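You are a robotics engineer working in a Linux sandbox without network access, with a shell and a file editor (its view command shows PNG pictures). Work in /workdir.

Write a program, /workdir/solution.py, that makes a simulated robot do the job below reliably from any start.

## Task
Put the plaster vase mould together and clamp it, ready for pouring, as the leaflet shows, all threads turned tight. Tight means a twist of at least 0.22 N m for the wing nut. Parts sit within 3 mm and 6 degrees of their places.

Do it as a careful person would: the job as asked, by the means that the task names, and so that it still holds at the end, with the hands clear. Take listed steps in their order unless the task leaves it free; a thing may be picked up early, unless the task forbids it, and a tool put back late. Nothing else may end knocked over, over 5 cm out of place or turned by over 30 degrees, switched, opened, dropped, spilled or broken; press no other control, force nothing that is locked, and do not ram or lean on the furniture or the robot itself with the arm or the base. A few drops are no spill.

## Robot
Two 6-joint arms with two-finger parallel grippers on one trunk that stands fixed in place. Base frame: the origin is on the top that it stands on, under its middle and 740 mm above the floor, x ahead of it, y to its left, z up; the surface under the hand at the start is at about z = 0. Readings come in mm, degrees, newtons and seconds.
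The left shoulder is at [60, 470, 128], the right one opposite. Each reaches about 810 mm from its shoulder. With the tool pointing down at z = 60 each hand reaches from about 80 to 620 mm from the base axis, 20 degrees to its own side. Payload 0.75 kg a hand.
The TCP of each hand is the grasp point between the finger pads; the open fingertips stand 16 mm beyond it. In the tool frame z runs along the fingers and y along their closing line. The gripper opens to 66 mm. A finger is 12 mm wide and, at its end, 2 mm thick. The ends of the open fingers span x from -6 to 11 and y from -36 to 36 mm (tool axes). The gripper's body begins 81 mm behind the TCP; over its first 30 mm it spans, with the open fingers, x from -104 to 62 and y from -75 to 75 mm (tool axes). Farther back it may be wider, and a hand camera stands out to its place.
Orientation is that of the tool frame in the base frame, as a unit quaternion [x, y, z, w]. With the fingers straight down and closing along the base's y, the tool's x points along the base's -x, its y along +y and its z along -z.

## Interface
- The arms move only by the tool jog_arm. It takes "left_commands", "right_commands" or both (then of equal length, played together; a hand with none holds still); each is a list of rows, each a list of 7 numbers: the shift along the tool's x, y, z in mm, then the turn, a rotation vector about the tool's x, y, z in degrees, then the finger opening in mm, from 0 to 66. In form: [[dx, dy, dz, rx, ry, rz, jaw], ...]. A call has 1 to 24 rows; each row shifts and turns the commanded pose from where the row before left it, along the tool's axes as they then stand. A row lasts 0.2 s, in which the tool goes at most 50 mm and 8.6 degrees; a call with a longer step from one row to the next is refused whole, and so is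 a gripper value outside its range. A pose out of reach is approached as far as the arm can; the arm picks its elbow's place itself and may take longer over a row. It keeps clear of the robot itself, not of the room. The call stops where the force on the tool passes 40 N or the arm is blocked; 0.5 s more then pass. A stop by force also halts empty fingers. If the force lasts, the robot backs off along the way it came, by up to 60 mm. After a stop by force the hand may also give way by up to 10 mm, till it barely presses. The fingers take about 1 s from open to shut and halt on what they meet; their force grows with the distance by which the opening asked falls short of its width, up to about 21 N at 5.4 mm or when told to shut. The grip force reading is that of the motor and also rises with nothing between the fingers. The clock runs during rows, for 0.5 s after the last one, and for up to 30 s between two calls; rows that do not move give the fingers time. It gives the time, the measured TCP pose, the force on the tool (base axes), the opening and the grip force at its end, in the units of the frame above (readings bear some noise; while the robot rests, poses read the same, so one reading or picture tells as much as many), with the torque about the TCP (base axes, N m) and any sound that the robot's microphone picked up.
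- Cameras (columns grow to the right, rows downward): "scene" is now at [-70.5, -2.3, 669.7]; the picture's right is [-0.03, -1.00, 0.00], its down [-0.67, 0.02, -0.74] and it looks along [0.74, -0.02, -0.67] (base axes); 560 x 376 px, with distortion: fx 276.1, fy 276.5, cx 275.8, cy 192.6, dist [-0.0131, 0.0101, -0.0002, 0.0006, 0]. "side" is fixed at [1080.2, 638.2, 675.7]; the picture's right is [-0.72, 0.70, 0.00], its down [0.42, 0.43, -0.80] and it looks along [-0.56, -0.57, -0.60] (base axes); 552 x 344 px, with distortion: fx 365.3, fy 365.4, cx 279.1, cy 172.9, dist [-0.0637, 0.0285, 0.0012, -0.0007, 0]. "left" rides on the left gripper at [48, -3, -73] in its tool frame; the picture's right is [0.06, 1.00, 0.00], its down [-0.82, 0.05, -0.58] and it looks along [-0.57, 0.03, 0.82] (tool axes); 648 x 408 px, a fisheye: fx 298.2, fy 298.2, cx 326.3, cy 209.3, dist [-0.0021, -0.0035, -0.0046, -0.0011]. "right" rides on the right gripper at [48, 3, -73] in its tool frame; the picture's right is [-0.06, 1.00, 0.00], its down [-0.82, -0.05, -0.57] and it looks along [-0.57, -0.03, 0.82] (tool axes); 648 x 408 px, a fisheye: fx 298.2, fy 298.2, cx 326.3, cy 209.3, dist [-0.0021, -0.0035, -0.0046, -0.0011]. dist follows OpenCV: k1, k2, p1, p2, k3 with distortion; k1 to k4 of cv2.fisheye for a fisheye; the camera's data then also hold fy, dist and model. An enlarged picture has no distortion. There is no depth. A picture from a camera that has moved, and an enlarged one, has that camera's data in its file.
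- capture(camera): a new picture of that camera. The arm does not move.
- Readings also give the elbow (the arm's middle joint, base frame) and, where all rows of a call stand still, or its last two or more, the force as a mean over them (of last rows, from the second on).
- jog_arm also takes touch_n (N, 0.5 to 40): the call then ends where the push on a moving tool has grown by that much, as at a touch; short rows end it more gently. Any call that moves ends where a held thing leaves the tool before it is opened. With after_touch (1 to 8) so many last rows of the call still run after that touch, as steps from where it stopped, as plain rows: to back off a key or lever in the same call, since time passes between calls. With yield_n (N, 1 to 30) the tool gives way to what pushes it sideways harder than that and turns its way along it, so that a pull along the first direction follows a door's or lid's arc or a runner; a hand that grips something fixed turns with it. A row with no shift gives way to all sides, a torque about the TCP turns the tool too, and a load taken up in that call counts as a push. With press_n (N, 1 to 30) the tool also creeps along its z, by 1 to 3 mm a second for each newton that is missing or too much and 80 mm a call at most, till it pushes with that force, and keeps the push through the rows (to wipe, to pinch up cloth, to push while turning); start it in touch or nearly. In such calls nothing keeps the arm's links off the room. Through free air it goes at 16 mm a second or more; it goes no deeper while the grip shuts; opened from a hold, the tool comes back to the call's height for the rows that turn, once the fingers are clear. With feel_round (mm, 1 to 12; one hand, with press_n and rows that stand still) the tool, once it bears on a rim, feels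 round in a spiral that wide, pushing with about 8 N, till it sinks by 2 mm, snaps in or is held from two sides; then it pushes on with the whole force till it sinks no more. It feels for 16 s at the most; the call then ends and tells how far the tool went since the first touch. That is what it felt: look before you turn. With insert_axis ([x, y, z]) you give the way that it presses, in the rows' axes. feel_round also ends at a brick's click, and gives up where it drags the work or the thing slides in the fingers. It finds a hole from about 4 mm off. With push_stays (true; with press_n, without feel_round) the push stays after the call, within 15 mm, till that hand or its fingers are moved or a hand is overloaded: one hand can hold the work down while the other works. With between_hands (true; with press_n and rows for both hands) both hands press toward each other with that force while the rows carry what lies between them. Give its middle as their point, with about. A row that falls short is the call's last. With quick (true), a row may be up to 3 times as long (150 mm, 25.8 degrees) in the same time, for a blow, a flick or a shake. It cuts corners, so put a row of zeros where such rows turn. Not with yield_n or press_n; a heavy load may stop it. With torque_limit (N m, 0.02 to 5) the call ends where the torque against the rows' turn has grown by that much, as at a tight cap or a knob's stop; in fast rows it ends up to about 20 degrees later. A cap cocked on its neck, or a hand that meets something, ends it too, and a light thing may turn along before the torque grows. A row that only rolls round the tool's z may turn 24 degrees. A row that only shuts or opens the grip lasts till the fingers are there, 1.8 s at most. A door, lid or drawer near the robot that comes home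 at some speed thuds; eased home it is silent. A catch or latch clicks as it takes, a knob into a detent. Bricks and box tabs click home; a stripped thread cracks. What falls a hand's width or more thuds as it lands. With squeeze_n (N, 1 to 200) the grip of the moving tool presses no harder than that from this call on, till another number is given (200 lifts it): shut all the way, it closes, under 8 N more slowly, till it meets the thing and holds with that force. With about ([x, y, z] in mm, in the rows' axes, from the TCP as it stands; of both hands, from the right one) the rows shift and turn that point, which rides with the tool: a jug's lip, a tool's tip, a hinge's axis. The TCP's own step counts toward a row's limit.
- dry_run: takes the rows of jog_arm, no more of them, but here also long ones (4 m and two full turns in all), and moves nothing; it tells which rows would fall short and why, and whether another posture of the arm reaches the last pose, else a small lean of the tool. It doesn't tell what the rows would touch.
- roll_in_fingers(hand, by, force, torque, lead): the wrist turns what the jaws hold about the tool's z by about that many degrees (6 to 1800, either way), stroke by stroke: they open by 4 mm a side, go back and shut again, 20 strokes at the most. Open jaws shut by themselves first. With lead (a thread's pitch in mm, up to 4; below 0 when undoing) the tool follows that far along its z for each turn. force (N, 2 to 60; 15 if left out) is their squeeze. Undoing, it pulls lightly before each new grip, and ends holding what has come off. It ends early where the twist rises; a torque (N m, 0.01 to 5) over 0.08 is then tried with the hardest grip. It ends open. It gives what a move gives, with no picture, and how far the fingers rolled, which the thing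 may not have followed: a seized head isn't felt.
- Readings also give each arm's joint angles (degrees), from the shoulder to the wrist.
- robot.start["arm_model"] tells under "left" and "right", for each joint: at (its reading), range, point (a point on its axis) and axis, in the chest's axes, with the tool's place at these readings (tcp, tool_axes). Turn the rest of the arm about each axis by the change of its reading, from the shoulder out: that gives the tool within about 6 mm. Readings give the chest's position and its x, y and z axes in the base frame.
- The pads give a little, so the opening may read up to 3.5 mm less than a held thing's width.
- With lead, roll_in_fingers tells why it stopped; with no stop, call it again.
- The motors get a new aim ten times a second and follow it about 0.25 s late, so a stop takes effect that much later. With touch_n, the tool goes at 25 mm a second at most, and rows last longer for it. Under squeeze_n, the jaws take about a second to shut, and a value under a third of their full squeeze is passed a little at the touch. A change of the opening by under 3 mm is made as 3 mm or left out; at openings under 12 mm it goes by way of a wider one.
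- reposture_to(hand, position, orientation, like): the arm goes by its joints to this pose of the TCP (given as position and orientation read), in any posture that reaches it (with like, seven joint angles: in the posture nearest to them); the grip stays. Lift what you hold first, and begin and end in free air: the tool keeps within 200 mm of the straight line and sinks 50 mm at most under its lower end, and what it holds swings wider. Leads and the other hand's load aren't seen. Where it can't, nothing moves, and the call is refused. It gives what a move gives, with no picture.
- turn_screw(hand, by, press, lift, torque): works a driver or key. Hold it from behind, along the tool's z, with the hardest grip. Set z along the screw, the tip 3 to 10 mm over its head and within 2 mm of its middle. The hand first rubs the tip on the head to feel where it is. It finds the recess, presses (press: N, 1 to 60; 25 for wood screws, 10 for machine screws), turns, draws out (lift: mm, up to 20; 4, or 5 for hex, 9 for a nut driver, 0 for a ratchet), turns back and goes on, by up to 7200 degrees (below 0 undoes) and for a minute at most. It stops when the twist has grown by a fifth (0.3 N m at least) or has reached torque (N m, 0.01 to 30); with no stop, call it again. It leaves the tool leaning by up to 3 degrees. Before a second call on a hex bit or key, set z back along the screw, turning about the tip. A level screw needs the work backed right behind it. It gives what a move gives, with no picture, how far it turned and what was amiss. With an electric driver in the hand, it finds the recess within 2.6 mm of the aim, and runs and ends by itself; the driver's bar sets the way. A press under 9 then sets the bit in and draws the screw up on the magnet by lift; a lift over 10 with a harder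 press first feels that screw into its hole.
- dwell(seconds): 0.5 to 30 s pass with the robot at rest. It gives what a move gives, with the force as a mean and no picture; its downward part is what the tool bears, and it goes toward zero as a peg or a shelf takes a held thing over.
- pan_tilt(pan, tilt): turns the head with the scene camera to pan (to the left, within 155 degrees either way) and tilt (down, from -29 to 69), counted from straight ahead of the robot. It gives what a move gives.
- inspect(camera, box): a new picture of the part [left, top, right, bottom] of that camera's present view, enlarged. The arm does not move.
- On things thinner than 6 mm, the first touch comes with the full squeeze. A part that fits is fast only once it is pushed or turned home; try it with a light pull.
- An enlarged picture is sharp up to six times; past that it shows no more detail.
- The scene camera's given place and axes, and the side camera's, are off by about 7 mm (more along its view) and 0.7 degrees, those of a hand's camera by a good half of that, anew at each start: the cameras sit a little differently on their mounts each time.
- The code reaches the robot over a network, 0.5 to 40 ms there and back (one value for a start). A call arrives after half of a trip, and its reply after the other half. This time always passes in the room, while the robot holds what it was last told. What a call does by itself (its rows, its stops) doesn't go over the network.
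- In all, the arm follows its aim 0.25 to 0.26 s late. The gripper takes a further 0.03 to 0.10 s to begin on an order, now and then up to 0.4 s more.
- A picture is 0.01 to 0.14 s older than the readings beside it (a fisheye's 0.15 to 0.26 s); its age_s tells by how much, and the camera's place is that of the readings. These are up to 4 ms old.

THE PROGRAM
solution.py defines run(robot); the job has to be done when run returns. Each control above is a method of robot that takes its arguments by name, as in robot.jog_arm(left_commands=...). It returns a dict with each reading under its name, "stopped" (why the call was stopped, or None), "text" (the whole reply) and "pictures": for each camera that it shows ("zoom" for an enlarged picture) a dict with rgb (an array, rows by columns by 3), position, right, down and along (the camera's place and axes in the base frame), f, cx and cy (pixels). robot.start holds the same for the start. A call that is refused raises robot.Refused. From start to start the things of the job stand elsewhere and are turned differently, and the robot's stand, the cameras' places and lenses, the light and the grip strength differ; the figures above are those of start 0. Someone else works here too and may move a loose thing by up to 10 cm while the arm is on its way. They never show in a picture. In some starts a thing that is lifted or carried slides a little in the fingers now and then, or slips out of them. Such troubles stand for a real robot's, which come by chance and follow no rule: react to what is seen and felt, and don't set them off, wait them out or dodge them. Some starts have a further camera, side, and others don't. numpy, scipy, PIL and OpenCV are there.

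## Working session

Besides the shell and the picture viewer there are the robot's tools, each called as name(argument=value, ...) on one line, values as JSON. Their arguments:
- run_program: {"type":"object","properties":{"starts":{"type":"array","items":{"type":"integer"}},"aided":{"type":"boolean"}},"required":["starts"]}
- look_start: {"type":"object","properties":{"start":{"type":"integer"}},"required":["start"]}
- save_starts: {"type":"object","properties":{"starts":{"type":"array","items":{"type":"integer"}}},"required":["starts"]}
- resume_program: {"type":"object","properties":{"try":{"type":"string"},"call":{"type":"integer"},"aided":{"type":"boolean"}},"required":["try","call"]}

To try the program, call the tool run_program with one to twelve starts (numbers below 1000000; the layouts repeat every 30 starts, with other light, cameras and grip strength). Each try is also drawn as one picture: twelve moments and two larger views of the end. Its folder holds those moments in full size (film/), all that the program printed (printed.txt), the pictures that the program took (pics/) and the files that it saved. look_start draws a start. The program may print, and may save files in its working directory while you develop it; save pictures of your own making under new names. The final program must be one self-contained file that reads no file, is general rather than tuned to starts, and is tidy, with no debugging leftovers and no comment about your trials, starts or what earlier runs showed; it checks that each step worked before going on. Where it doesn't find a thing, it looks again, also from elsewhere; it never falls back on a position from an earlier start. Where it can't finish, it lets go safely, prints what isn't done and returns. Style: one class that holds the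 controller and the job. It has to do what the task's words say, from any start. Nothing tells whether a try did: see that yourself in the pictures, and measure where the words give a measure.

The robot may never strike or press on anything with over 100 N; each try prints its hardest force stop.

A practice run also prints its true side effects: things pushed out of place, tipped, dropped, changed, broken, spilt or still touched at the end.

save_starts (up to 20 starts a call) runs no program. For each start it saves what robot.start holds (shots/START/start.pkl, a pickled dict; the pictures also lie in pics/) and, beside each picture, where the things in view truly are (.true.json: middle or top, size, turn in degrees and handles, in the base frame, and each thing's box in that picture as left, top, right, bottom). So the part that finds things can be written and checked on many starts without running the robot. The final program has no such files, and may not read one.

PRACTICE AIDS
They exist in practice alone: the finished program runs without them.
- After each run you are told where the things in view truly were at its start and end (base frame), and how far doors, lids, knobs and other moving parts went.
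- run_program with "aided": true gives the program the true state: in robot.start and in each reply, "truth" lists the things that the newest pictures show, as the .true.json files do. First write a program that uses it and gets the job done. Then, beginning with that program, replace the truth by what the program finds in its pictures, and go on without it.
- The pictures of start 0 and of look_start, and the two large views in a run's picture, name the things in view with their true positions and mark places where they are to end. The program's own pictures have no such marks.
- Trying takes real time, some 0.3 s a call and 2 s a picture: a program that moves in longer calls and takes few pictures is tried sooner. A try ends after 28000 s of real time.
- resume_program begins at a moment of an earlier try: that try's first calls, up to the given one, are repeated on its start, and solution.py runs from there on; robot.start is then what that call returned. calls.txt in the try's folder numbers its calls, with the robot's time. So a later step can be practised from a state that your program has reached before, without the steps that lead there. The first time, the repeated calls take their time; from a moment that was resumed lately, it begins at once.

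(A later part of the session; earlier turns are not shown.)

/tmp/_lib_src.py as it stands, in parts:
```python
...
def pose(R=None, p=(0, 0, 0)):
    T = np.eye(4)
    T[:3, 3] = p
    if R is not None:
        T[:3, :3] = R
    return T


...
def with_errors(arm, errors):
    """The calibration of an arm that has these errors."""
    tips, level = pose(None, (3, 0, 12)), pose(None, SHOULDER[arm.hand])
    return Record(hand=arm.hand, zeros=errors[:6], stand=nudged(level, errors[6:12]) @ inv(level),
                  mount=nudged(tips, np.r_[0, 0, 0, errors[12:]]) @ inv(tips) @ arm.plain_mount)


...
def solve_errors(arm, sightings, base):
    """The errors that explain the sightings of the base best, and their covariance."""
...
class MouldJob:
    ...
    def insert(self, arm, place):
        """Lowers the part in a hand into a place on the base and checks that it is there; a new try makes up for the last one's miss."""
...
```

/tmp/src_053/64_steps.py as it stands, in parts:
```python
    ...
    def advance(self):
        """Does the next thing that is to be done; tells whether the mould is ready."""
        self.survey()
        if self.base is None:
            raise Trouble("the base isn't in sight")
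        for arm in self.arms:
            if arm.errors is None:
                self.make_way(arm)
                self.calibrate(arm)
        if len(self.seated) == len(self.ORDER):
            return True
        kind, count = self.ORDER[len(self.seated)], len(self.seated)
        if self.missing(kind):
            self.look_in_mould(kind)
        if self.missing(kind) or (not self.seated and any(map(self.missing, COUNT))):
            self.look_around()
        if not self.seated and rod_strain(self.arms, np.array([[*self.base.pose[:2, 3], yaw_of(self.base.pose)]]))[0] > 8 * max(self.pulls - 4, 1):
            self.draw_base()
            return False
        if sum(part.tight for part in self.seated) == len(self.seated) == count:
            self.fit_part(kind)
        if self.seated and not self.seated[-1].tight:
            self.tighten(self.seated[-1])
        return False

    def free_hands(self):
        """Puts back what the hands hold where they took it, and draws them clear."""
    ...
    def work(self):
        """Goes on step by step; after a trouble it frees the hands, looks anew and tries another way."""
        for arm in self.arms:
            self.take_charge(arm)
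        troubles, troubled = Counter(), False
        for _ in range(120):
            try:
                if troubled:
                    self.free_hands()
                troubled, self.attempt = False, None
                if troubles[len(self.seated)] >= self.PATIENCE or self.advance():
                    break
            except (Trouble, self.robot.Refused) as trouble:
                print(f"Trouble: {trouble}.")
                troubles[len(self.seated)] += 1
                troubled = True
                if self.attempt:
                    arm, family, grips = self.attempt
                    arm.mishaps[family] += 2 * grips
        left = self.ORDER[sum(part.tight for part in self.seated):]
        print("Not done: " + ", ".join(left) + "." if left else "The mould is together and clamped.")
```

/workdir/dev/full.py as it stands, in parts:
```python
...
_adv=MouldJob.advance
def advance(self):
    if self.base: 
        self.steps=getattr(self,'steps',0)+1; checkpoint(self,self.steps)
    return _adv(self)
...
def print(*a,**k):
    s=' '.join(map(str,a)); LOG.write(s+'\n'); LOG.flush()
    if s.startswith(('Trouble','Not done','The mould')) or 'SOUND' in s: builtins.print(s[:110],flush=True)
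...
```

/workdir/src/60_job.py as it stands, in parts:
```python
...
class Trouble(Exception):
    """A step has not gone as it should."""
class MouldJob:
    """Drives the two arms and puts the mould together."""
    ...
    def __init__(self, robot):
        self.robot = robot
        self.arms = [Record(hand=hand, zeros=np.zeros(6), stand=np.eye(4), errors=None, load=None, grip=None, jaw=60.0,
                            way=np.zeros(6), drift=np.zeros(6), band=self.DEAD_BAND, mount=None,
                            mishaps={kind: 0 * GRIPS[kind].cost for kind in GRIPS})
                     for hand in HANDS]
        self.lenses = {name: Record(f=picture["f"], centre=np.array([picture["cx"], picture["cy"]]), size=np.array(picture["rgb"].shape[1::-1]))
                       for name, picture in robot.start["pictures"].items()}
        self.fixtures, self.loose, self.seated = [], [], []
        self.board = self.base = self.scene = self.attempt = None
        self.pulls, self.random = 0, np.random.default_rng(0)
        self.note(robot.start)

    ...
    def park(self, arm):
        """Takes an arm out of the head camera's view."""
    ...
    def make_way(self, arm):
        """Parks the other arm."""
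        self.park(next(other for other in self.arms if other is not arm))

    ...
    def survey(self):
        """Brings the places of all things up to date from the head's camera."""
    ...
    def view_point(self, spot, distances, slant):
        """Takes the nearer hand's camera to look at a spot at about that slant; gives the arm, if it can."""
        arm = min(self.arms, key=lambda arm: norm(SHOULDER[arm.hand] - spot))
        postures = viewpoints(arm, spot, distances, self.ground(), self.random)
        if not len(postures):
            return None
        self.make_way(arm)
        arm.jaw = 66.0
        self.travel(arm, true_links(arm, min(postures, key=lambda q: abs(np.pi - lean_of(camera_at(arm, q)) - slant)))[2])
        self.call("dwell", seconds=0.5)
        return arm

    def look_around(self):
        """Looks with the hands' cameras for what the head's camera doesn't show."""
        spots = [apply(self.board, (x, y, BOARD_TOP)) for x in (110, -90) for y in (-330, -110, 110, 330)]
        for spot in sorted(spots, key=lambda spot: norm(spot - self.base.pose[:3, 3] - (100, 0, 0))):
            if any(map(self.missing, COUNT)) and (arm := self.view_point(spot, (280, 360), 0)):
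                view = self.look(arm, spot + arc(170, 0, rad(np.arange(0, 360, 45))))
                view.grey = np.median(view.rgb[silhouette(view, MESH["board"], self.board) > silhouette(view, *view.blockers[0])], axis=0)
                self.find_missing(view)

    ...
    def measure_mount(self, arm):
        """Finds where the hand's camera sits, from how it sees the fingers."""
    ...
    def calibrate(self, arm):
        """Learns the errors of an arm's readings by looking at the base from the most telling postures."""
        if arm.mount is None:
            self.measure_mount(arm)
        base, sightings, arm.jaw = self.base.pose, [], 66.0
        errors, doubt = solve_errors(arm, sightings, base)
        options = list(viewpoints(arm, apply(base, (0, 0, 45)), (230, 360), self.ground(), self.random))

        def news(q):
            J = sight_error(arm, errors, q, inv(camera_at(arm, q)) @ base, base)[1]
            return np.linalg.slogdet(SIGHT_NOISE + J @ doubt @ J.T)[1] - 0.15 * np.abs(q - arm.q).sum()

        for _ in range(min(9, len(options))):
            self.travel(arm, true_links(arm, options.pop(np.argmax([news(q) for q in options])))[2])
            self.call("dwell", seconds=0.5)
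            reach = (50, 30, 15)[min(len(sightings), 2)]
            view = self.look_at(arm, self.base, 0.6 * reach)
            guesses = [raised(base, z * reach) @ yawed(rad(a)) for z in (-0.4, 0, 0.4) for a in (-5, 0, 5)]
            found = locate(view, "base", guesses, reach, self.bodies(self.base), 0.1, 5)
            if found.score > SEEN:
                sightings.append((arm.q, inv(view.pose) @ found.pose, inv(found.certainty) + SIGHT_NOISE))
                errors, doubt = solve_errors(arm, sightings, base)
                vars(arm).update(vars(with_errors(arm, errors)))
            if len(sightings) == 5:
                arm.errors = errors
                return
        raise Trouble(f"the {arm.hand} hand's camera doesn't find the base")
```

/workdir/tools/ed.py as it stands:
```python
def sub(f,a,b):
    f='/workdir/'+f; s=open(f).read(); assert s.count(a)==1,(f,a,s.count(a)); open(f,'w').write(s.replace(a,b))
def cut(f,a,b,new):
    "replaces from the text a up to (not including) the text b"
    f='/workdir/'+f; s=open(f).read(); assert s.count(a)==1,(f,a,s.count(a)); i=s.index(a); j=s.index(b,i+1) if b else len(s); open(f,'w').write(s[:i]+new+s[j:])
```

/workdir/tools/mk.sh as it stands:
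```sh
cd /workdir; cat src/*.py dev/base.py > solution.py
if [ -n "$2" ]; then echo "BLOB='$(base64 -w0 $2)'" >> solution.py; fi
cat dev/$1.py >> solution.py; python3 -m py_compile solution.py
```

```bash
cd /workdir && python3 - <<'EOF'
import sys; sys.path.insert(0,'tools'); from ed import *
f='src/60_job.py'
sub(f,"band=self.DEAD_BAND, mount=None,","band=self.DEAD_BAND, mount=None, anchor=None,")
sub(f,"""        for spot in sorted(spots, key=lambda spot: norm(spot - self.base.pose[:3, 3] - (100, 0, 0))):""",
"""        hidden = (self.base.pose if self.base else self.board)[:3, 3] + (100, 0, 0)
        for spot in sorted(spots, key=lambda spot: norm(spot - hidden)):""")
sub(f,"""        if arm.mount is None:
            self.measure_mount(arm)
        base, sightings, arm.jaw = self.base.pose, [], 66.0
        errors, doubt = solve_errors(arm, sightings, base)
""","""        self.make_way(arm)
        base, sightings, arm.jaw = self.base.pose, [], 66.0
        errors, doubt = solve_errors(arm, sightings, base)
        vars(arm).update(vars(with_errors(arm, errors)))
""")
sub(f,"""                arm.errors = errors
                return
""","""                arm.errors, arm.anchor = errors, base
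                return
""")
f='src/64_steps.py'
cut(f,"    def advance(self):","        if len(self.seated) == len(self.ORDER):",'''    def ready(self):
        """Finds the base and calibrates the arms on it; they are ready once it is seen to have stood still meanwhile."""
        for arm in self.arms:
            if arm.mount is None:
                self.measure_mount(arm)
        if self.base is None:
            self.look_around()
        if self.base is None:
            raise Trouble("the base isn't in sight")
        for arm in self.arms:
            if arm.anchor is not None and norm((arm.anchor - self.base.pose)[:2, 3]) > 4:
                arm.errors = None
            arm.anchor = None
            if arm.errors is None:
                self.calibrate(arm)
        return all(arm.anchor is None for arm in self.arms)

    def advance(self):
        """Does the next thing that is to be done; tells whether the mould is finished."""
        self.survey()
        if not self.ready():
            return False
''')
cut(f,"        troubles, troubled = Counter(), False","        left = self.ORDER",'''        troubles, troubled, setbacks = Counter(), False, (Trouble, self.robot.Refused, ValueError)
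        for _ in range(120):
            try:
                if troubled:
                    self.free_hands()
                troubled, self.attempt = False, None
                if self.advance():
                    break
            except setbacks as trouble:
                print(f"Trouble: {trouble}.")
                troubles[len(self.seated)] += 1
                troubled = True
                if self.attempt:
                    arm, family, grips = self.attempt
                    arm.mishaps[family] += 2 * grips
                if troubles[len(self.seated)] >= self.PATIENCE:
                    break
        with suppress(*setbacks):
            self.free_hands()
            for arm in self.arms:
                self.park(arm)
''')
EOF
sed -n 68,150p src/64_steps.py; cat dev/base.py dev/full.py; cat tools/ed.py
```

```text
    def ready(self):
        """Finds the base and calibrates the arms on it; they are ready once it is seen to have stood still meanwhile."""
        for arm in self.arms:
            if arm.mount is None:
                self.measure_mount(arm)
        if self.base is None:
            self.look_around()
        if self.base is None:
            raise Trouble("the base isn't in sight")
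        for arm in self.arms:
            if arm.anchor is not None and norm((arm.anchor - self.base.pose)[:2, 3]) > 4:
                arm.errors = None
            arm.anchor = None
            if arm.errors is None:
                self.calibrate(arm)
        return all(arm.anchor is None for arm in self.arms)

    def advance(self):
        """Does the next thing that is to be done; tells whether the mould is finished."""
        self.survey()
        if not self.ready():
            return False
        if len(self.seated) == len(self.ORDER):
            return True
        kind, count = self.ORDER[len(self.seated)], len(self.seated)
        if self.missing(kind):
            self.look_in_mould(kind)
        if self.missing(kind) or (not self.seated and any(map(self.missing, COUNT))):
            self.look_around()
        if not self.seated and rod_strain(self.arms, np.array([[*self.base.pose[:2, 3], yaw_of(self.base.pose)]]))[0] > 8 * max(self.pulls - 4, 1):
            self.draw_base()
            return False
        if sum(part.tight for part in self.seated) == len(self.seated) == count:
            self.fit_part(kind)
        if self.seated and not self.seated[-1].tight:
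            self.tighten(self.seated[-1])
        return False

    def free_hands(self):
        """Puts back what the hands hold where they took it, and draws them clear."""
        for arm in self.arms:
            thing = arm.load
            if thing and arm.opening > 1:
                self.travel(arm, raised(arm.origin, 25))
                self.glide(arm, arm.origin, stride=4, free=False)
                self.let_go(arm, arm.grip.opening)
            elif self.tool(arm)[2, 3] < 200:
                self.let_go(arm, min(max(arm.jaw, arm.opening + 10), 66))
            arm.load = None
            if thing:
                self.forget(thing)

    def work(self):
        """Goes on step by step; after a trouble it frees the hands, looks anew and tries another way."""
        for arm in self.arms:
            self.take_charge(arm)
        troubles, troubled, setbacks = Counter(), False, (Trouble, self.robot.Refused, ValueError)
        for _ in range(120):
            try:
                if troubled:
                    self.free_hands()
                troubled, self.attempt = False, None
                if self.advance():
                    break
            except setbacks as trouble:
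                print(f"Trouble: {trouble}.")
                troubles[len(self.seated)] += 1
                troubled = True
                if self.attempt:
                    arm, family, grips = self.attempt
                    arm.mishaps[family] += 2 * grips
                if troubles[len(self.seated)] >= self.PATIENCE:
                    break
        with suppress(*setbacks):
            self.free_hands()
            for arm in self.arms:
                self.park(arm)
        left = self.ORDER[sum(part.tight for part in self.seated):]
        print("Not done: " + ", ".join(left) + "." if left else "The mould is together and clamped.")


import pickle, time, base64, io
np.set_printoptions(precision=1, suppress=True, linewidth=200)
SHOTS=[0]; VERBOSE=True
def deg(d): return np.r_[d[:3],np.degrees(d[3:])]
_fit=fit; _locate=locate
def shot(view,items,name):
    im=np.clip(view.rgb,0,255).astype(np.uint8)[...,::-1].copy()
    for b,T,others in items:
        e=edge_points(view,b,T,others,400)
        for p,o in zip(project(view,apply(T,e.points)),e.outline):
            cv2.circle(im,tuple(int(round(x*16)) for x in p),14,(0,255,0) if o else (255,0,255),-1,cv2.LINE_AA,4)
    cv2.imwrite(f'{name}.jpg',im,[cv2.IMWRITE_JPEG_QUALITY,88])
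def traced(name,show=lambda *a,**k:''):
    old=getattr(MouldJob,name)
    def new(self,*a,**k):
        print(f'[{self.clock:.0f}] {name}',*[x.hand if hasattr(x,'hand') else x.kind if hasattr(x,'kind') else x if isinstance(x,(str,int)) else '' for x in a],flush=True)
        return old(self,*a,**k)
    setattr(MouldJob,name,new)
_note=MouldJob.note
def note(self,reply):
    self.clock=reply.get('clock',getattr(self,'clock',0)); self.calls=getattr(self,'calls',-1)+1; self.reply=reply
    if reply.get('stopped'): print('   STOPPED',reply['stopped'])
    for k in reply:
        if 'sound' in k or 'heard' in k:
            if reply[k]: print('   SOUND',reply[k])
    if 'truth' in reply: self.truth=reply['truth']
    return _note(self,reply)
MouldJob.note=note
_look=MouldJob.look
def look(self,arm,points):
    v=_look(self,arm,points); SHOTS[0]+=1; v.n=SHOTS[0]; v.items=[]
    pickle.dump(dict(pic=self.reply['pictures']['zoom'],pose=v.pose,tool=self.tool(arm),opening=arm.opening,things=[(t.kind,t.pose) for t in self.things()],truth=getattr(self,'truth',None)),open(f'v{v.n:03d}.pkl','wb'))
    return v
MouldJob.look=look
def logged(view,body,T0,r,others):
    if hasattr(view,'n'):
        kind=next((k for k,m in MESH.items() if m is body),'mould')
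        print(f'   v{view.n} {kind} score {r.score:.2f} share {r.share:.2f} moved {deg(offset(r.pose,T0))}',flush=True)
        view.items=[i for i in view.items if i[0] is not body]+[(body,r.pose,others)]; shot(view,view.items,f'v{view.n:03d}')
DEPTH=[0]
def locate(view,kind,guesses,reach,others=(),*a,**k):
    DEPTH[0]+=1; r=_locate(view,kind,guesses,reach,others,*a,**k); DEPTH[0]-=1
    logged(view,MESH[kind],guesses[len(guesses)//2],r,others); return r
def checkpoint(job,name):
    pickle.dump({k:v for k,v in vars(job).items() if k not in('robot','reply','truth')},open(f'cp_{name}.pkl','wb')); print(f'CHECKPOINT {name} call {job.calls}')
def restore(job,blob):
    vars(job).update(pickle.loads(base64.b64decode(blob)))
    for t in job.seated: t.tight=getattr(t,'tight',True); t.missed=False
    for a in job.arms: a.mishaps={k:0*GRIPS[k].cost for k in GRIPS}; a.band=getattr(a,'band',MouldJob.DEAD_BAND)
    job.pulls=getattr(job,'pulls',0); job.random=getattr(job,'random',np.random.default_rng(0)); job.note(job.robot.start); job.calls-=1
_track=track
def track(view,body,T,spread,others,*a,**k):
    r=_track(view,body,T,spread,others,*a,**k)
    if r.score>getattr(view,'best',{}).get(id(body),0): view.best={**getattr(view,'best',{}),id(body):r.score+.03}; logged(view,body,T,r,others)
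    return r
_misfit=misfit
def misfit(kind,T,seat):
    m=_misfit(kind,T,seat); M=pose(None,MESH[kind].middle); print(f'   misfit {m:.2f}',deg(offset(inv(seat@M)@T@M,np.eye(4)))); return m
_settle=MouldJob.settle
def settle(self,arm,goal,within=1,point=(3,0,10)):
    c=self.calls; r=_settle(self,arm,goal,within,point)
    if within<1.2 or self.calls-c>5: print(f'   settle {self.calls-c} calls, left',apply(self.tool(arm),point)-apply(goal,point))
    return r
MouldJob.settle=settle
_setjaw=MouldJob.set_jaw
def set_jaw(self,arm,o,**k):
    _setjaw(self,arm,o,**k)
    if o==0: print('   closed',arm.opening,self.reply[arm.hand+'_grasp_force'])
MouldJob.set_jaw=set_jaw
_next=next_move
def next_move(arms,kind,start,*a):
    t=time.time(); m=_next(arms,kind,start,*a)
    if len(a)<4 and m and time.time()-t<3 and not VERBOSE: return m
    print('   plan',kind,m and f'{m.arm.hand} cost {m.cost:.1f} n{m.count} lean {np.degrees(np.pi-lean_of(start@m.approach)):.0f}/{np.degrees(np.pi-lean_of(m.target@m.grip.tool)):.0f} s{np.degrees(norm(rotvec(m.approach[:3,:3].T@m.grip.tool[:3,:3]))):.0f} w{m.grip.width:.0f} at {m.grip.tool[:3,3].round()} from {start[:2,3].round()} t{np.degrees(lean_of(start)):.0f} r{np.degrees(np.arcsin(start[2,0])):.0f} to {m.target[:3,3].round()} t{np.degrees(lean_of(m.target)):.0f}',f'{time.time()-t:.1f}s'); return m
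def begin(robot):
    job=MouldJob(robot)
    if 'BLOB' in globals():
        restore(job,BLOB); return job
    for arm in job.arms: job.take_charge(arm)
    job.survey()
    for arm in job.arms:
        job.measure_mount(arm); job.calibrate(arm); job.park(arm)
    checkpoint(job,'cal'); return job
def true_of(job,word,near):
    c=[t for t in job.truth if t['name'].endswith(word)]
    t=min(c,key=lambda t:norm(np.array(t['centre'])-near)) if c else None
    return t and (t['centre'],t['yaw'],t.get('tilt'))
_roll=MouldJob.roll
def roll(self,arm,angle,step,**k):
    r=_roll(self,arm,angle,step,**k)
    if 0<angle<.1 or r: print('   roll q %.0f M %.2f'%(np.degrees(arm.q[5]),arm.moment[2]),r)
    return r
MouldJob.roll=roll
_onrod=MouldJob.find_on_rod
def find_on_rod(self,arm,nut):
    r=_onrod(self,arm,nut); print('   on rod, left %.1f'%r[1]); return r
MouldJob.find_on_rod=find_on_rod
_press=MouldJob.press
def press(self,arm,goal,depth,radius):
    H=[]; g=MouldJob.glide
    def glide(self,arm,*goals,**k):
        g(self,arm,*goals,**k); H.append(('~' if len(goals)>1 else '')+'%.0f>%.1f'%(goals[-1][2,3]-goal[2,3],self.tool(arm)[2,3]-goal[2,3]))
    h=self.tool(arm)[2,3]-goal[2,3]; MouldJob.glide=glide
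    try: _press(self,arm,goal,depth,radius)
    finally: MouldJob.glide=g; print('   press %.1f'%h,*H)
MouldJob.press=press
for _n in ('stand_up','draw_base','fit_part','tighten','look_around','look_in_mould','calibrate','set_down'): traced(_n)
_adv=MouldJob.advance
def advance(self):
    if self.base: 
        self.steps=getattr(self,'steps',0)+1; checkpoint(self,self.steps)
    return _adv(self)
MouldJob.advance=advance
_fm=MouldJob.find_missing
def find_missing(self,view):
    n={id(t) for t in self.things()}; _fm(self,view)
    new=[f'{t.kind[:2]}({t.pose[0,3]:.0f},{t.pose[1,3]:.0f},{np.degrees(yaw_of(t.pose)):.0f}/{np.degrees(lean_of(t.pose)):.0f})' for t in self.things() if id(t) not in n]
    if new: print('   new',*new)
    if any(map(self.missing,COUNT)): print('   MISSING',[k for k in COUNT if self.missing(k)])
MouldJob.find_missing=find_missing
_ov=MouldJob.overview
def overview(self):
    v=_ov(self); SHOTS[0]+=1; v.n=SHOTS[0]; v.items=[]; v.quiet=True
    self.last_view=None
    pickle.dump(dict(rgb=np.clip(v.rgb,0,255).astype(np.uint8),pose=v.pose,f=v.f,centre=v.centre,grey=v.grey,things=[(t.kind,t.pose) for t in self.things()]),open(f'v{v.n:03d}.pkl','wb'))
    return v
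MouldJob.overview=overview
_logged=logged
def logged(view,body,T0,r,others):
    if getattr(view,'quiet',False) and r.score>.62 and any(m is body for m in MESH.values()): return
    _logged(view,body,T0,r,others)
_gp=grip_for_pull
def grip_for_pull(arms,base,rod,shift,ground):
    m=_gp(arms,base,rod,shift,ground); print('   pull',rod,shift,m and (m.arm.hand,round(m.cost,1),round(np.degrees(np.pi-lean_of(base@m.grip.tool))))); return m
import builtins,sys,traceback
LOG=open('log.txt','w'); SHORT=[]
def print(*a,**k):
    s=' '.join(map(str,a)); LOG.write(s+'\n'); LOG.flush()
    if s.startswith(('Trouble','Not done','The mould')) or 'SOUND' in s: builtins.print(s[:110],flush=True)
def run(robot):
    job=MouldJob(robot)
    if 'BLOB' in globals():
        restore(job,BLOB)
    job.work()
def sub(f,a,b):
    f='/workdir/'+f; s=open(f).read(); assert s.count(a)==1,(f,a,s.count(a)); open(f,'w').write(s.replace(a,b))
def cut(f,a,b,new):
    "replaces from the text a up to (not including) the text b"
    f='/workdir/'+f; s=open(f).read(); assert s.count(a)==1,(f,a,s.count(a)); i=s.index(a); j=s.index(b,i+1) if b else len(s); open(f,'w').write(s[:i]+new+s[j:])
```

```bash
cd /workdir && python3 - <<'EOF'
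import sys; sys.path.insert(0,'tools'); from ed import *
sub('dev/base.py',"a.band=getattr(a,'band',MouldJob.DEAD_BAND)","a.band=getattr(a,'band',MouldJob.DEAD_BAND); a.anchor=getattr(a,'anchor',None)")
EOF
sh tools/mk.sh full && df -h /workdir | tail -1
```

```text
/dev/vda        252G   11G   71G  13% /
```

run_program(starts=[90,91,93,97,98,100,104,105,106,107,109,110])

```text
start 90: the program ran to its end; ended at 703 s after 541 calls; force stops 1, the hardest at 210 N; side effects: mould collar broken; picture: runs/057_start90/film.png
truly, at the start (base frame, mm): mould base middle [413.0, -26.0, 81.0], turned -169.0 degrees; plaster mould side middle [348.0, -193.0, 50.0], turned -71.0 degrees; plaster mould side middle [460.0, -187.0, 50.0], turned 72.0 degrees; plaster mould side middle [609.0, -62.0, 50.0], turned -32.0 degrees; plaster mould side middle [342.0, -330.0, 50.0], turned -138.0 degrees; mould hoop middle [585.0, 166.0, 20.0], turned 107.0 degrees; plaster mould collar middle [606.0, 372.0, 21.0], turned 30.0 degrees; wooden yoke middle [331.0, 257.0, 29.0], turned 91.0 degrees; slip funnel middle [416.0, 286.0, 39.0], turned 37.0 degrees; wing nut middle [611.0, 8.0, 21.0], turned -176.0 degrees; wing nut middle [473.0, 158.0, 21.0], turned -59.0 degrees; vase mould leaflet middle [166.0, -44.0, 133.0], turned 87.0 degrees; mould ware board middle [460.0, -11.0, 16.0], turned 91.0 degrees
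truly, at the end (base frame, mm): mould base middle [385.0, -8.0, 81.0], turned -92.0 degrees; plaster mould side middle [357.0, 40.0, 52.0], turned 117.0 degrees; plaster mould side middle [307.0, 101.0, 41.0], turned 32.0 degrees; plaster mould side middle [282.0, 60.0, 43.0], turned -117.0 degrees; plaster mould side middle [313.0, -27.0, 40.0], turned -176.0 degrees; mould hoop middle [284.0, 89.0, 63.0], turned 34.0 degrees; plaster mould collar middle [-2504.0, -9899.0, -60731.0], turned -2.0 degrees; wooden yoke middle [432.0, -87.0, 27.0], turned -114.0 degrees; slip funnel middle [415.0, 286.0, 39.0], turned 37.0 degrees; wing nut middle [607.0, 10.0, 20.0], turned -176.0 degrees; wing nut middle [470.0, 162.0, 20.0], turned -59.0 degrees
Trouble: the left arm was stopped: stopped in row 13 (left hand): the held thing left the tool; the commanded 
   SOUND crash
Trouble: the mould isn't where it was.
Trouble: no yoke is within reach.
Trouble: no yoke is within reach.
Trouble: no yoke is within reach.
Trouble: no yoke is within reach.
Trouble: no yoke is within reach.
Trouble: no yoke is within reach.
Trouble: no yoke is within reach.
Trouble: no yoke is within reach.
Trouble: no yoke is within reach.
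Not done: yoke, nut, nut, funnel.

start 91: the program ran to its end; ended at 1315 s after 850 calls; force stops 0; side effects: none; picture: runs/057_start91/film.png
truly, at the start (base frame, mm): mould base middle [421.0, -94.0, 81.0], turned -162.0 degrees; plaster mould side middle [578.0, -424.0, 50.0], turned 126.0 degrees; plaster mould side middle [561.0, -287.0, 50.0], turned 90.0 degrees; plaster mould side middle [340.0, -254.0, 50.0], turned 129.0 degrees; plaster mould side middle [459.0, -430.0, 50.0], turned 176.0 degrees; mould hoop middle [536.0, 215.0, 20.0], turned 96.0 degrees; plaster mould collar middle [580.0, 372.0, 21.0], turned -145.0 degrees; wooden yoke middle [330.0, 240.0, 29.0], turned 90.0 degrees; slip funnel middle [408.0, 271.0, 39.0], turned 8.0 degrees; wing nut middle [311.0, 52.0, 21.0], turned -150.0 degrees; wing nut middle [478.0, 402.0, 9.0], turned -70.0 degrees; vase mould leaflet middle [169.0, -23.0, 133.0], turned 91.0 degrees; mould ware board middle [455.0, -30.0, 16.0], turned 90.0 degrees
truly, at the end (base frame, mm): mould base middle [405.0, 26.0, 81.0], turned -101.0 degrees; plaster mould side middle [399.0, -7.0, 78.0], turned -100.0 degrees; plaster mould side middle [372.0, 32.0, 78.0], turned 169.0 degrees; plaster mould side middle [411.0, 59.0, 78.0], turned 79.0 degrees; plaster mould side middle [437.0, 20.0, 78.0], turned -11.0 degrees; mould hoop middle [405.0, 25.0, 80.0], turned 80.0 degrees; plaster mould collar middle [405.0, 26.0, 119.0], turned -100.0 degrees; wooden yoke middle [405.0, 25.0, 133.0], turned -101.0 degrees; slip funnel middle [405.0, 25.0, 147.0], turned 80.0 degrees; wing nut middle [390.0, -50.0, 149.0], turned -4.0 degrees; wing nut middle [419.0, 103.0, 149.0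], turned 77.0 degrees
The mould is together and clamped.

start 93: the program ran to its end; ended at 1465 s after 947 calls; force stops 0; side effects: none; picture: runs/057_start93/film.png
truly, at the start (base frame, mm): mould base middle [425.0, -30.0, 81.0], turned 90.0 degrees; plaster mould side middle [438.0, -204.0, 50.0], turned -167.0 degrees; plaster mould side middle [313.0, -107.0, 50.0], turned 158.0 degrees; plaster mould side middle [324.0, -207.0, 50.0], turned 54.0 degrees; plaster mould side middle [395.0, -422.0, 50.0], turned -99.0 degrees; mould hoop middle [575.0, 173.0, 20.0], turned 138.0 degrees; plaster mould collar middle [526.0, 371.0, 21.0], turned 24.0 degrees; wooden yoke middle [330.0, 240.0, 29.0], turned 90.0 degrees; slip funnel middle [415.0, 315.0, 41.0], turned 90.0 degrees; wing nut middle [627.0, 26.0, 10.0], turned -65.0 degrees; wing nut middle [405.0, 225.0, 23.0], turned 90.0 degrees; vase mould leaflet middle [164.0, -4.0, 133.0], turned 89.0 degrees; mould ware board middle [455.0, -30.0, 16.0], turned 90.0 degrees
truly, at the end (base frame, mm): mould base middle [395.0, -1.0, 81.0], turned 110.0 degrees; plaster mould side middle [384.0, 30.0, 78.0], turned 110.0 degrees; plaster mould side middle [426.0, 10.0, 78.0], turned 20.0 degrees; plaster mould side middle [406.0, -33.0, 78.0], turned -70.0 degrees; plaster mould side middle [364.0, -13.0, 78.0], turned -161.0 degrees; mould hoop middle [394.0, -3.0, 80.0], turned 110.0 degrees; plaster mould collar middle [395.0, -2.0, 119.0], turned -160.0 degrees; wooden yoke middle [395.0, -2.0, 133.0], turned -70.0 degrees; slip funnel middle [395.0, -2.0, 147.0], turned -163.0 degrees; wing nut middle [421.0, -75.0, 149.0], turned 176.0 degrees; wing nut middle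 [369.0, 72.0, 149.0], turned 75.0 degrees
Trouble: the nut doesn't come right.
The mould is together and clamped.

start 97: the program ran to its end; ended at 1345 s after 845 calls; force stops 0; side effects: none; picture: runs/057_start97/film.png
truly, at the start (base frame, mm): mould base middle [401.0, 14.0, 81.0], turned -105.0 degrees; plaster mould side middle [359.0, -247.0, 50.0], turned -55.0 degrees; plaster mould side middle [479.0, -173.0, 50.0], turned -109.0 degrees; plaster mould side middle [389.0, -329.0, 50.0], turned -71.0 degrees; plaster mould side middle [479.0, -323.0, 50.0], turned -36.0 degrees; mould hoop middle [555.0, 256.0, 20.0], turned -93.0 degrees; plaster mould collar middle [596.0, 449.0, 21.0], turned -44.0 degrees; wooden yoke middle [327.0, 328.0, 29.0], turned 91.0 degrees; slip funnel middle [410.0, 404.0, 41.0], turned 91.0 degrees; wing nut middle [637.0, 42.0, 8.0], turned 132.0 degrees; wing nut middle [399.0, 182.0, 21.0], turned -173.0 degrees; vase mould leaflet middle [161.0, 85.0, 133.0], turned 92.0 degrees; mould ware board middle [458.0, 60.0, 16.0], turned 91.0 degrees
truly, at the end (base frame, mm): mould base middle [401.0, 14.0, 81.0], turned -105.0 degrees; plaster mould side middle [369.0, 22.0, 78.0], turned 166.0 degrees; plaster mould side middle [433.0, 6.0, 78.0], turned -14.0 degrees; plaster mould side middle [392.0, -18.0, 78.0], turned -104.0 degrees; plaster mould side middle [409.0, 46.0, 78.0], turned 75.0 degrees; mould hoop middle [401.0, 13.0, 80.0], turned -104.0 degrees; plaster mould collar middle [400.0, 14.0, 119.0], turned 165.0 degrees; wooden yoke middle [400.0, 13.0, 133.0], turned -105.0 degrees; slip funnel middle [400.0, 14.0, 147.0], turned -139.0 degrees; wing nut middle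 [381.0, -62.0, 149.0], turned -174.0 degrees; wing nut middle [420.0, 89.0, 149.0], turned -92.0 degrees
Trouble: the fingers have not closed on the thing.
The mould is together and clamped.

start 98: the program ran to its end; ended at 1527 s after 997 calls; force stops 0; side effects: none; picture: runs/057_start98/film.png
truly, at the start (base frame, mm): mould base middle [413.0, -33.0, 81.0], turned 157.0 degrees; plaster mould side middle [473.0, -379.0, 50.0], turned -73.0 degrees; plaster mould side middle [574.0, -132.0, 50.0], turned -8.0 degrees; plaster mould side middle [521.0, -230.0, 50.0], turned -85.0 degrees; plaster mould side middle [358.0, -374.0, 50.0], turned 15.0 degrees; mould hoop middle [543.0, 186.0, 20.0], turned 45.0 degrees; plaster mould collar middle [530.0, 355.0, 21.0], turned 90.0 degrees; wooden yoke middle [330.0, 290.0, 29.0], turned 90.0 degrees; slip funnel middle [415.0, 365.0, 41.0], turned 90.0 degrees; wing nut middle [611.0, 319.0, 21.0], turned 71.0 degrees; wing nut middle [454.0, 452.0, 9.0], turned 73.0 degrees
truly, at the end (base frame, mm): mould base middle [385.0, -14.0, 81.0], turned 100.0 degrees; plaster mould side middle [380.0, 18.0, 78.0], turned 99.0 degrees; plaster mould side middle [418.0, -9.0, 78.0], turned 9.0 degrees; plaster mould side middle [352.0, -20.0, 78.0], turned -171.0 degrees; plaster mould side middle [391.0, -48.0, 78.0], turned -81.0 degrees; mould hoop middle [385.0, -15.0, 80.0], turned -80.0 degrees; plaster mould collar middle [385.0, -15.0, 119.0], turned -81.0 degrees; wooden yoke middle [386.0, -15.0, 133.0], turned -81.0 degrees; slip funnel middle [385.0, -15.0, 147.0], turned 103.0 degrees; wing nut middle [398.0, -91.0, 149.0], turned 166.0 degrees; wing nut middle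 [372.0, 62.0, 149.0], turned 72.0 degrees
Trouble: the hoop isn't where it was.
Trouble: the mould isn't where it was.
The mould is together and clamped.

start 100: the program ran to its end; ended at 1407 s after 912 calls; force stops 0; side effects: none; picture: runs/057_start100/film.png
truly, at the start (base frame, mm): mould base middle [425.0, 4.0, 81.0], turned 163.0 degrees; plaster mould side middle [594.0, 26.0, 50.0], turned -80.0 degrees; plaster mould side middle [444.0, -159.0, 50.0], turned -109.0 degrees; plaster mould side middle [574.0, -74.0, 50.0], turned 174.0 degrees; plaster mould side middle [541.0, -276.0, 50.0], turned 14.0 degrees; mould hoop middle [526.0, 223.0, 20.0], turned -104.0 degrees; plaster mould collar middle [597.0, 371.0, 21.0], turned -167.0 degrees; wooden yoke middle [337.0, 307.0, 29.0], turned 89.0 degrees; slip funnel middle [423.0, 380.0, 41.0], turned 89.0 degrees; wing nut middle [409.0, 278.0, 21.0], turned -72.0 degrees; wing nut middle [356.0, 127.0, 21.0], turned 134.0 degrees; vase mould leaflet middle [165.0, 72.0, 133.0], turned 90.0 degrees; mould ware board middle [457.0, 35.0, 16.0], turned 89.0 degrees
truly, at the end (base frame, mm): mould base middle [386.0, 16.0, 81.0], turned -78.0 degrees; plaster mould side middle [419.0, 23.0, 78.0], turned 12.0 degrees; plaster mould side middle [354.0, 9.0, 78.0], turned -168.0 degrees; plaster mould side middle [380.0, 49.0, 78.0], turned 102.0 degrees; plaster mould side middle [393.0, -16.0, 78.0], turned -78.0 degrees; mould hoop middle [387.0, 16.0, 80.0], turned -77.0 degrees; plaster mould collar middle [386.0, 16.0, 119.0], turned -168.0 degrees; wooden yoke middle [387.0, 15.0, 133.0], turned -78.0 degrees; slip funnel middle [386.0, 15.0, 147.0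], turned -174.0 degrees; wing nut middle [370.0, 93.0, 149.0], turned 76.0 degrees; wing nut middle [402.0, -60.0, 149.0], turned 179.0 degrees
The mould is together and clamped.

start 104: the program ran to its end; ended at 1423 s after 941 calls; force stops 0; side effects: none; picture: runs/057_start104/film.png
truly, at the start (base frame, mm): mould base middle [428.0, -54.0, 81.0], turned 90.0 degrees; plaster mould side middle [597.0, -278.0, 50.0], turned -87.0 degrees; plaster mould side middle [292.0, -358.0, 50.0], turned -161.0 degrees; plaster mould side middle [446.0, -207.0, 50.0], turned -13.0 degrees; plaster mould side middle [423.0, -398.0, 50.0], turned -88.0 degrees; mould hoop middle [534.0, 145.0, 20.0], turned 90.0 degrees; plaster mould collar middle [556.0, 348.0, 21.0], turned 160.0 degrees; wooden yoke middle [334.0, 216.0, 29.0], turned 90.0 degrees; slip funnel middle [414.0, 248.0, 39.0], turned -40.0 degrees; wing nut middle [369.0, -211.0, 21.0], turned 41.0 degrees; wing nut middle [319.0, 54.0, 21.0], turned 81.0 degrees; vase mould leaflet middle [167.0, -24.0, 133.0], turned 88.0 degrees; mould ware board middle [458.0, -54.0, 16.0], turned 90.0 degrees
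truly, at the end (base frame, mm): mould base middle [417.0, 1.0, 81.0], turned 98.0 degrees; plaster mould side middle [384.0, -4.0, 78.0], turned -172.0 degrees; plaster mould side middle [422.0, -32.0, 78.0], turned -82.0 degrees; plaster mould side middle [450.0, 5.0, 78.0], turned 8.0 degrees; plaster mould side middle [413.0, 34.0, 78.0], turned 98.0 degrees; mould hoop middle [418.0, 1.0, 80.0], turned 97.0 degrees; plaster mould collar middle [417.0, 0.0, 119.0], turned 8.0 degrees; wooden yoke middle [418.0, 1.0, 133.0], turned -82.0 degrees; slip funnel middle [418.0, 1.0, 147.0], turned 86.0 degrees; wing nut middle [428.0, -76.0, 149.0], turned 178.0 degrees; wing nut middle [406.0, 78.0, 149.0], turned 82.0 degrees
Trouble: the hoop isn't seen to sit right.
Trouble: the collar isn't where it was.
The mould is together and clamped.

start 105: the program ran to its end; ended at 1266 s after 835 calls; force stops 0; side effects: none; picture: runs/057_start105/film.png
truly, at the start (base frame, mm): mould base middle [425.0, 20.0, 81.0], turned 90.0 degrees; plaster mould side middle [592.0, 84.0, 50.0], turned 22.0 degrees; plaster mould side middle [498.0, -181.0, 50.0], turned 83.0 degrees; plaster mould side middle [291.0, -284.0, 50.0], turned 96.0 degrees; plaster mould side middle [439.0, -337.0, 50.0], turned 120.0 degrees; mould hoop middle [530.0, 220.0, 20.0], turned 90.0 degrees; plaster mould collar middle [587.0, 375.0, 21.0], turned 108.0 degrees; wooden yoke middle [330.0, 290.0, 29.0], turned 90.0 degrees; slip funnel middle [467.0, 323.0, 39.0], turned 50.0 degrees; wing nut middle [341.0, 428.0, 21.0], turned -93.0 degrees; wing nut middle [316.0, 91.0, 21.0], turned -113.0 degrees; vase mould leaflet middle [170.0, 20.0, 133.0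], turned 90.0 degrees; mould ware board middle [455.0, 20.0, 16.0], turned 90.0 degrees
truly, at the end (base frame, mm): mould base middle [393.0, -8.0, 81.0], turned 70.0 degrees; plaster mould side middle [404.0, 23.0, 78.0], turned 70.0 degrees; plaster mould side middle [362.0, 3.0, 78.0], turned 160.0 degrees; plaster mould side middle [424.0, -19.0, 78.0], turned -20.0 degrees; plaster mould side middle [382.0, -39.0, 78.0], turned -111.0 degrees; mould hoop middle [394.0, -9.0, 80.0], turned 71.0 degrees; plaster mould collar middle [393.0, -8.0, 119.0], turned 160.0 degrees; wooden yoke middle [393.0, -8.0, 133.0], turned -110.0 degrees; slip funnel middle [393.0, -8.0, 147.0], turned 91.0 degrees; wing nut middle [420.0, 66.0, 149.0], turned 78.0 degrees; wing nut middle [366.0, -81.0, 149.0], turned 2.0 degrees
Trouble: the right arm was stopped: stopped in row 6 (right hand): the held thing left the tool; the commanded
Trouble: the left arm was stopped: stopped in row 9 (left hand): the held thing left the tool; the commanded p
The mould is together and clamped.

start 106: the program ran to its end; ended at 1500 s after 967 calls; force stops 0; side effects: none; picture: runs/057_start106/film.png
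truly, at the start (base frame, mm): mould base middle [413.0, -5.0, 81.0], turned -24.0 degrees; plaster mould side middle [551.0, -196.0, 50.0], turned 173.0 degrees; plaster mould side middle [479.0, -319.0, 50.0], turned -164.0 degrees; plaster mould side middle [561.0, -412.0, 50.0], turned -120.0 degrees; plaster mould side middle [478.0, -439.0, 50.0], turned 177.0 degrees; mould hoop middle [530.0, 170.0, 20.0], turned 90.0 degrees; plaster mould collar middle [561.0, 323.0, 21.0], turned 104.0 degrees; wooden yoke middle [330.0, 240.0, 29.0], turned 90.0 degrees; slip funnel middle [434.0, 374.0, 39.0], turned 27.0 degrees; wing nut middle [405.0, 150.0, 23.0], turned 90.0 degrees; wing nut middle [567.0, 30.0, 21.0], turned 127.0 degrees; vase mould leaflet middle [169.0, -6.0, 133.0], turned 90.0 degrees; mould ware board middle [455.0, -30.0, 16.0], turned 90.0 degrees
truly, at the end (base frame, mm): mould base middle [372.0, 3.0, 81.0], turned -75.0 degrees; plaster mould side middle [363.0, 36.0, 78.0], turned 105.0 degrees; plaster mould side middle [339.0, -5.0, 78.0], turned -165.0 degrees; plaster mould side middle [380.0, -28.0, 78.0], turned -75.0 degrees; plaster mould side middle [404.0, 12.0, 78.0], turned 15.0 degrees; mould hoop middle [372.0, 4.0, 80.0], turned 104.0 degrees; plaster mould collar middle [371.0, 4.0, 119.0], turned 105.0 degrees; wooden yoke middle [372.0, 2.0, 133.0], turned -75.0 degrees; slip funnel middle [372.0, 3.0, 147.0], turned 105.0 degrees; wing nut middle [352.0, 79.0, 149.0], turned 87.0 degrees; wing nut middle [391.0, -72.0, 149.0], turned -178.0 degrees
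Trouble: the left hand's camera doesn't find the base.
Trouble: the right arm was stopped: stopped in row 4 (right hand): the held thing left the tool; the commanded
Trouble: the right arm was stopped: stopped in row 3 (right hand): the held thing left the tool; the commanded
The mould is together and clamped.

start 107: the program ran to its end; ended at 1331 s after 880 calls; force stops 0; side effects: none; picture: runs/057_start107/film.png
truly, at the start (base frame, mm): mould base middle [399.0, -100.0, 81.0], turned -86.0 degrees; plaster mould side middle [598.0, -416.0, 50.0], turned -54.0 degrees; plaster mould side middle [502.0, -352.0, 50.0], turned -129.0 degrees; plaster mould side middle [576.0, -73.0, 50.0], turned 65.0 degrees; plaster mould side middle [362.0, -308.0, 50.0], turned 34.0 degrees; mould hoop middle [586.0, 37.0, 20.0], turned -95.0 degrees; plaster mould collar middle [576.0, 286.0, 21.0], turned 147.0 degrees; wooden yoke middle [332.0, 200.0, 29.0], turned 90.0 degrees; slip funnel middle [410.0, 316.0, 39.0], turned 110.0 degrees; wing nut middle [475.0, 132.0, 21.0], turned -1.0 degrees; wing nut middle [386.0, 38.0, 21.0], turned 22.0 degrees; vase mould leaflet middle [172.0, -86.0, 133.0], turned 88.0 degrees; mould ware board middle [458.0, -70.0, 16.0], turned 90.0 degrees
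truly, at the end (base frame, mm): mould base middle [388.0, -27.0, 81.0], turned -81.0 degrees; plaster mould side middle [355.0, -32.0, 78.0], turned -172.0 degrees; plaster mould side middle [393.0, -60.0, 78.0], turned -81.0 degrees; plaster mould side middle [383.0, 6.0, 78.0], turned 98.0 degrees; plaster mould side middle [421.0, -22.0, 78.0], turned 8.0 degrees; mould hoop middle [387.0, -27.0, 80.0], turned 99.0 degrees; plaster mould collar middle [388.0, -27.0, 119.0], turned -171.0 degrees; wooden yoke middle [388.0, -28.0, 133.0], turned 99.0 degrees; slip funnel middle [388.0, -28.0, 147.0], turned -64.0 degrees; wing nut middle [400.0, -104.0, 149.0], turned -178.0 degrees; wing nut middle [376.0, 50.0, 149.0], turned 80.0 degrees
The mould is together and clamped.

start 109: the program ran to its end; ended at 1340 s after 877 calls; force stops 0; side effects: none; picture: runs/057_start109/film.png
truly, at the start (base frame, mm): mould base middle [404.0, -50.0, 81.0], turned -167.0 degrees; plaster mould side middle [495.0, -196.0, 50.0], turned -118.0 degrees; plaster mould side middle [581.0, -319.0, 50.0], turned 53.0 degrees; plaster mould side middle [381.0, -349.0, 50.0], turned -127.0 degrees; plaster mould side middle [594.0, -182.0, 50.0], turned -43.0 degrees; mould hoop middle [485.0, 157.0, 20.0], turned 55.0 degrees; plaster mould collar middle [573.0, 317.0, 21.0], turned -61.0 degrees; wooden yoke middle [324.0, 225.0, 29.0], turned 90.0 degrees; slip funnel middle [408.0, 301.0, 41.0], turned 90.0 degrees; wing nut middle [331.0, 88.0, 21.0], turned 54.0 degrees; wing nut middle [414.0, 385.0, 10.0], turned -35.0 degrees; vase mould leaflet middle [171.0, -42.0, 133.0], turned 90.0 degrees; mould ware board middle [451.0, -44.0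, 16.0], turned 90.0 degrees
truly, at the end (base frame, mm): mould base middle [365.0, -49.0, 81.0], turned -87.0 degrees; plaster mould side middle [366.0, -82.0, 78.0], turned -87.0 degrees; plaster mould side middle [363.0, -16.0, 78.0], turned 93.0 degrees; plaster mould side middle [398.0, -47.0, 78.0], turned 3.0 degrees; plaster mould side middle [331.0, -50.0, 78.0], turned -176.0 degrees; mould hoop middle [365.0, -48.0, 80.0], turned 93.0 degrees; plaster mould collar middle [364.0, -49.0, 119.0], turned -87.0 degrees; wooden yoke middle [365.0, -49.0, 133.0], turned -87.0 degrees; slip funnel middle [365.0, -49.0, 147.0], turned 152.0 degrees; wing nut middle [369.0, -127.0, 149.0], turned -179.0 degrees; wing nut middle [360.0, 29.0, 149.0], turned 77.0 degrees
The mould is together and clamped.

start 110: the program ran to its end; ended at 1535 s after 975 calls; force stops 0; side effects: none; picture: runs/057_start110/film.png
truly, at the start (base frame, mm): mould base middle [402.0, -48.0, 81.0], turned -92.0 degrees; plaster mould side middle [427.0, -403.0, 50.0], turned -107.0 degrees; plaster mould side middle [430.0, -224.0, 50.0], turned 34.0 degrees; plaster mould side middle [589.0, -431.0, 50.0], turned -76.0 degrees; plaster mould side middle [249.0, -321.0, 18.0], turned -60.0 degrees; mould hoop middle [609.0, -36.0, 20.0], turned 171.0 degrees; plaster mould collar middle [594.0, 309.0, 21.0], turned 37.0 degrees; wooden yoke middle [337.0, 236.0, 29.0], turned 91.0 degrees; slip funnel middle [423.0, 373.0, 39.0], turned -95.0 degrees; wing nut middle [413.0, 147.0, 23.0], turned 91.0 degrees; wing nut middle [473.0, 171.0, 21.0], turned 0.0 degrees; vase mould leaflet middle [181.0, 13.0, 133.0], turned 89.0 degrees; mould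 ware board middle [465.0, -32.0, 16.0], turned 91.0 degrees
truly, at the end (base frame, mm): mould base middle [420.0, -16.0, 81.0], turned -64.0 degrees; plaster mould side middle [435.0, -46.0, 78.0], turned -65.0 degrees; plaster mould side middle [450.0, -2.0, 78.0], turned 26.0 degrees; plaster mould side middle [406.0, 14.0, 78.0], turned 116.0 degrees; plaster mould side middle [390.0, -30.0, 78.0], turned -154.0 degrees; mould hoop middle [421.0, -17.0, 80.0], turned 115.0 degrees; plaster mould collar middle [420.0, -16.0, 119.0], turned 26.0 degrees; wooden yoke middle [421.0, -17.0, 133.0], turned -65.0 degrees; slip funnel middle [422.0, 375.0, 39.0], turned -95.0 degrees; wing nut middle [387.0, 54.0, 149.0], turned 89.0 degrees; wing nut middle [454.0, -86.0, 149.0], turned -166.0 degrees
Trouble: the mould isn't where it was.
Trouble: the fingers don't get round the nut.
Trouble: the fingers don't get round the nut.
Trouble: the fingers don't get round the nut.
Trouble: the fingers don't get round the nut.
Trouble: the fingers don't get round the nut.
Trouble: the fingers don't get round the nut.
Trouble: the fingers don't get round the nut.
Trouble: the left arm hasn't got to where it was sent.
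Trouble: the fingers don't get round the nut.
Not done: nut, funnel.
```

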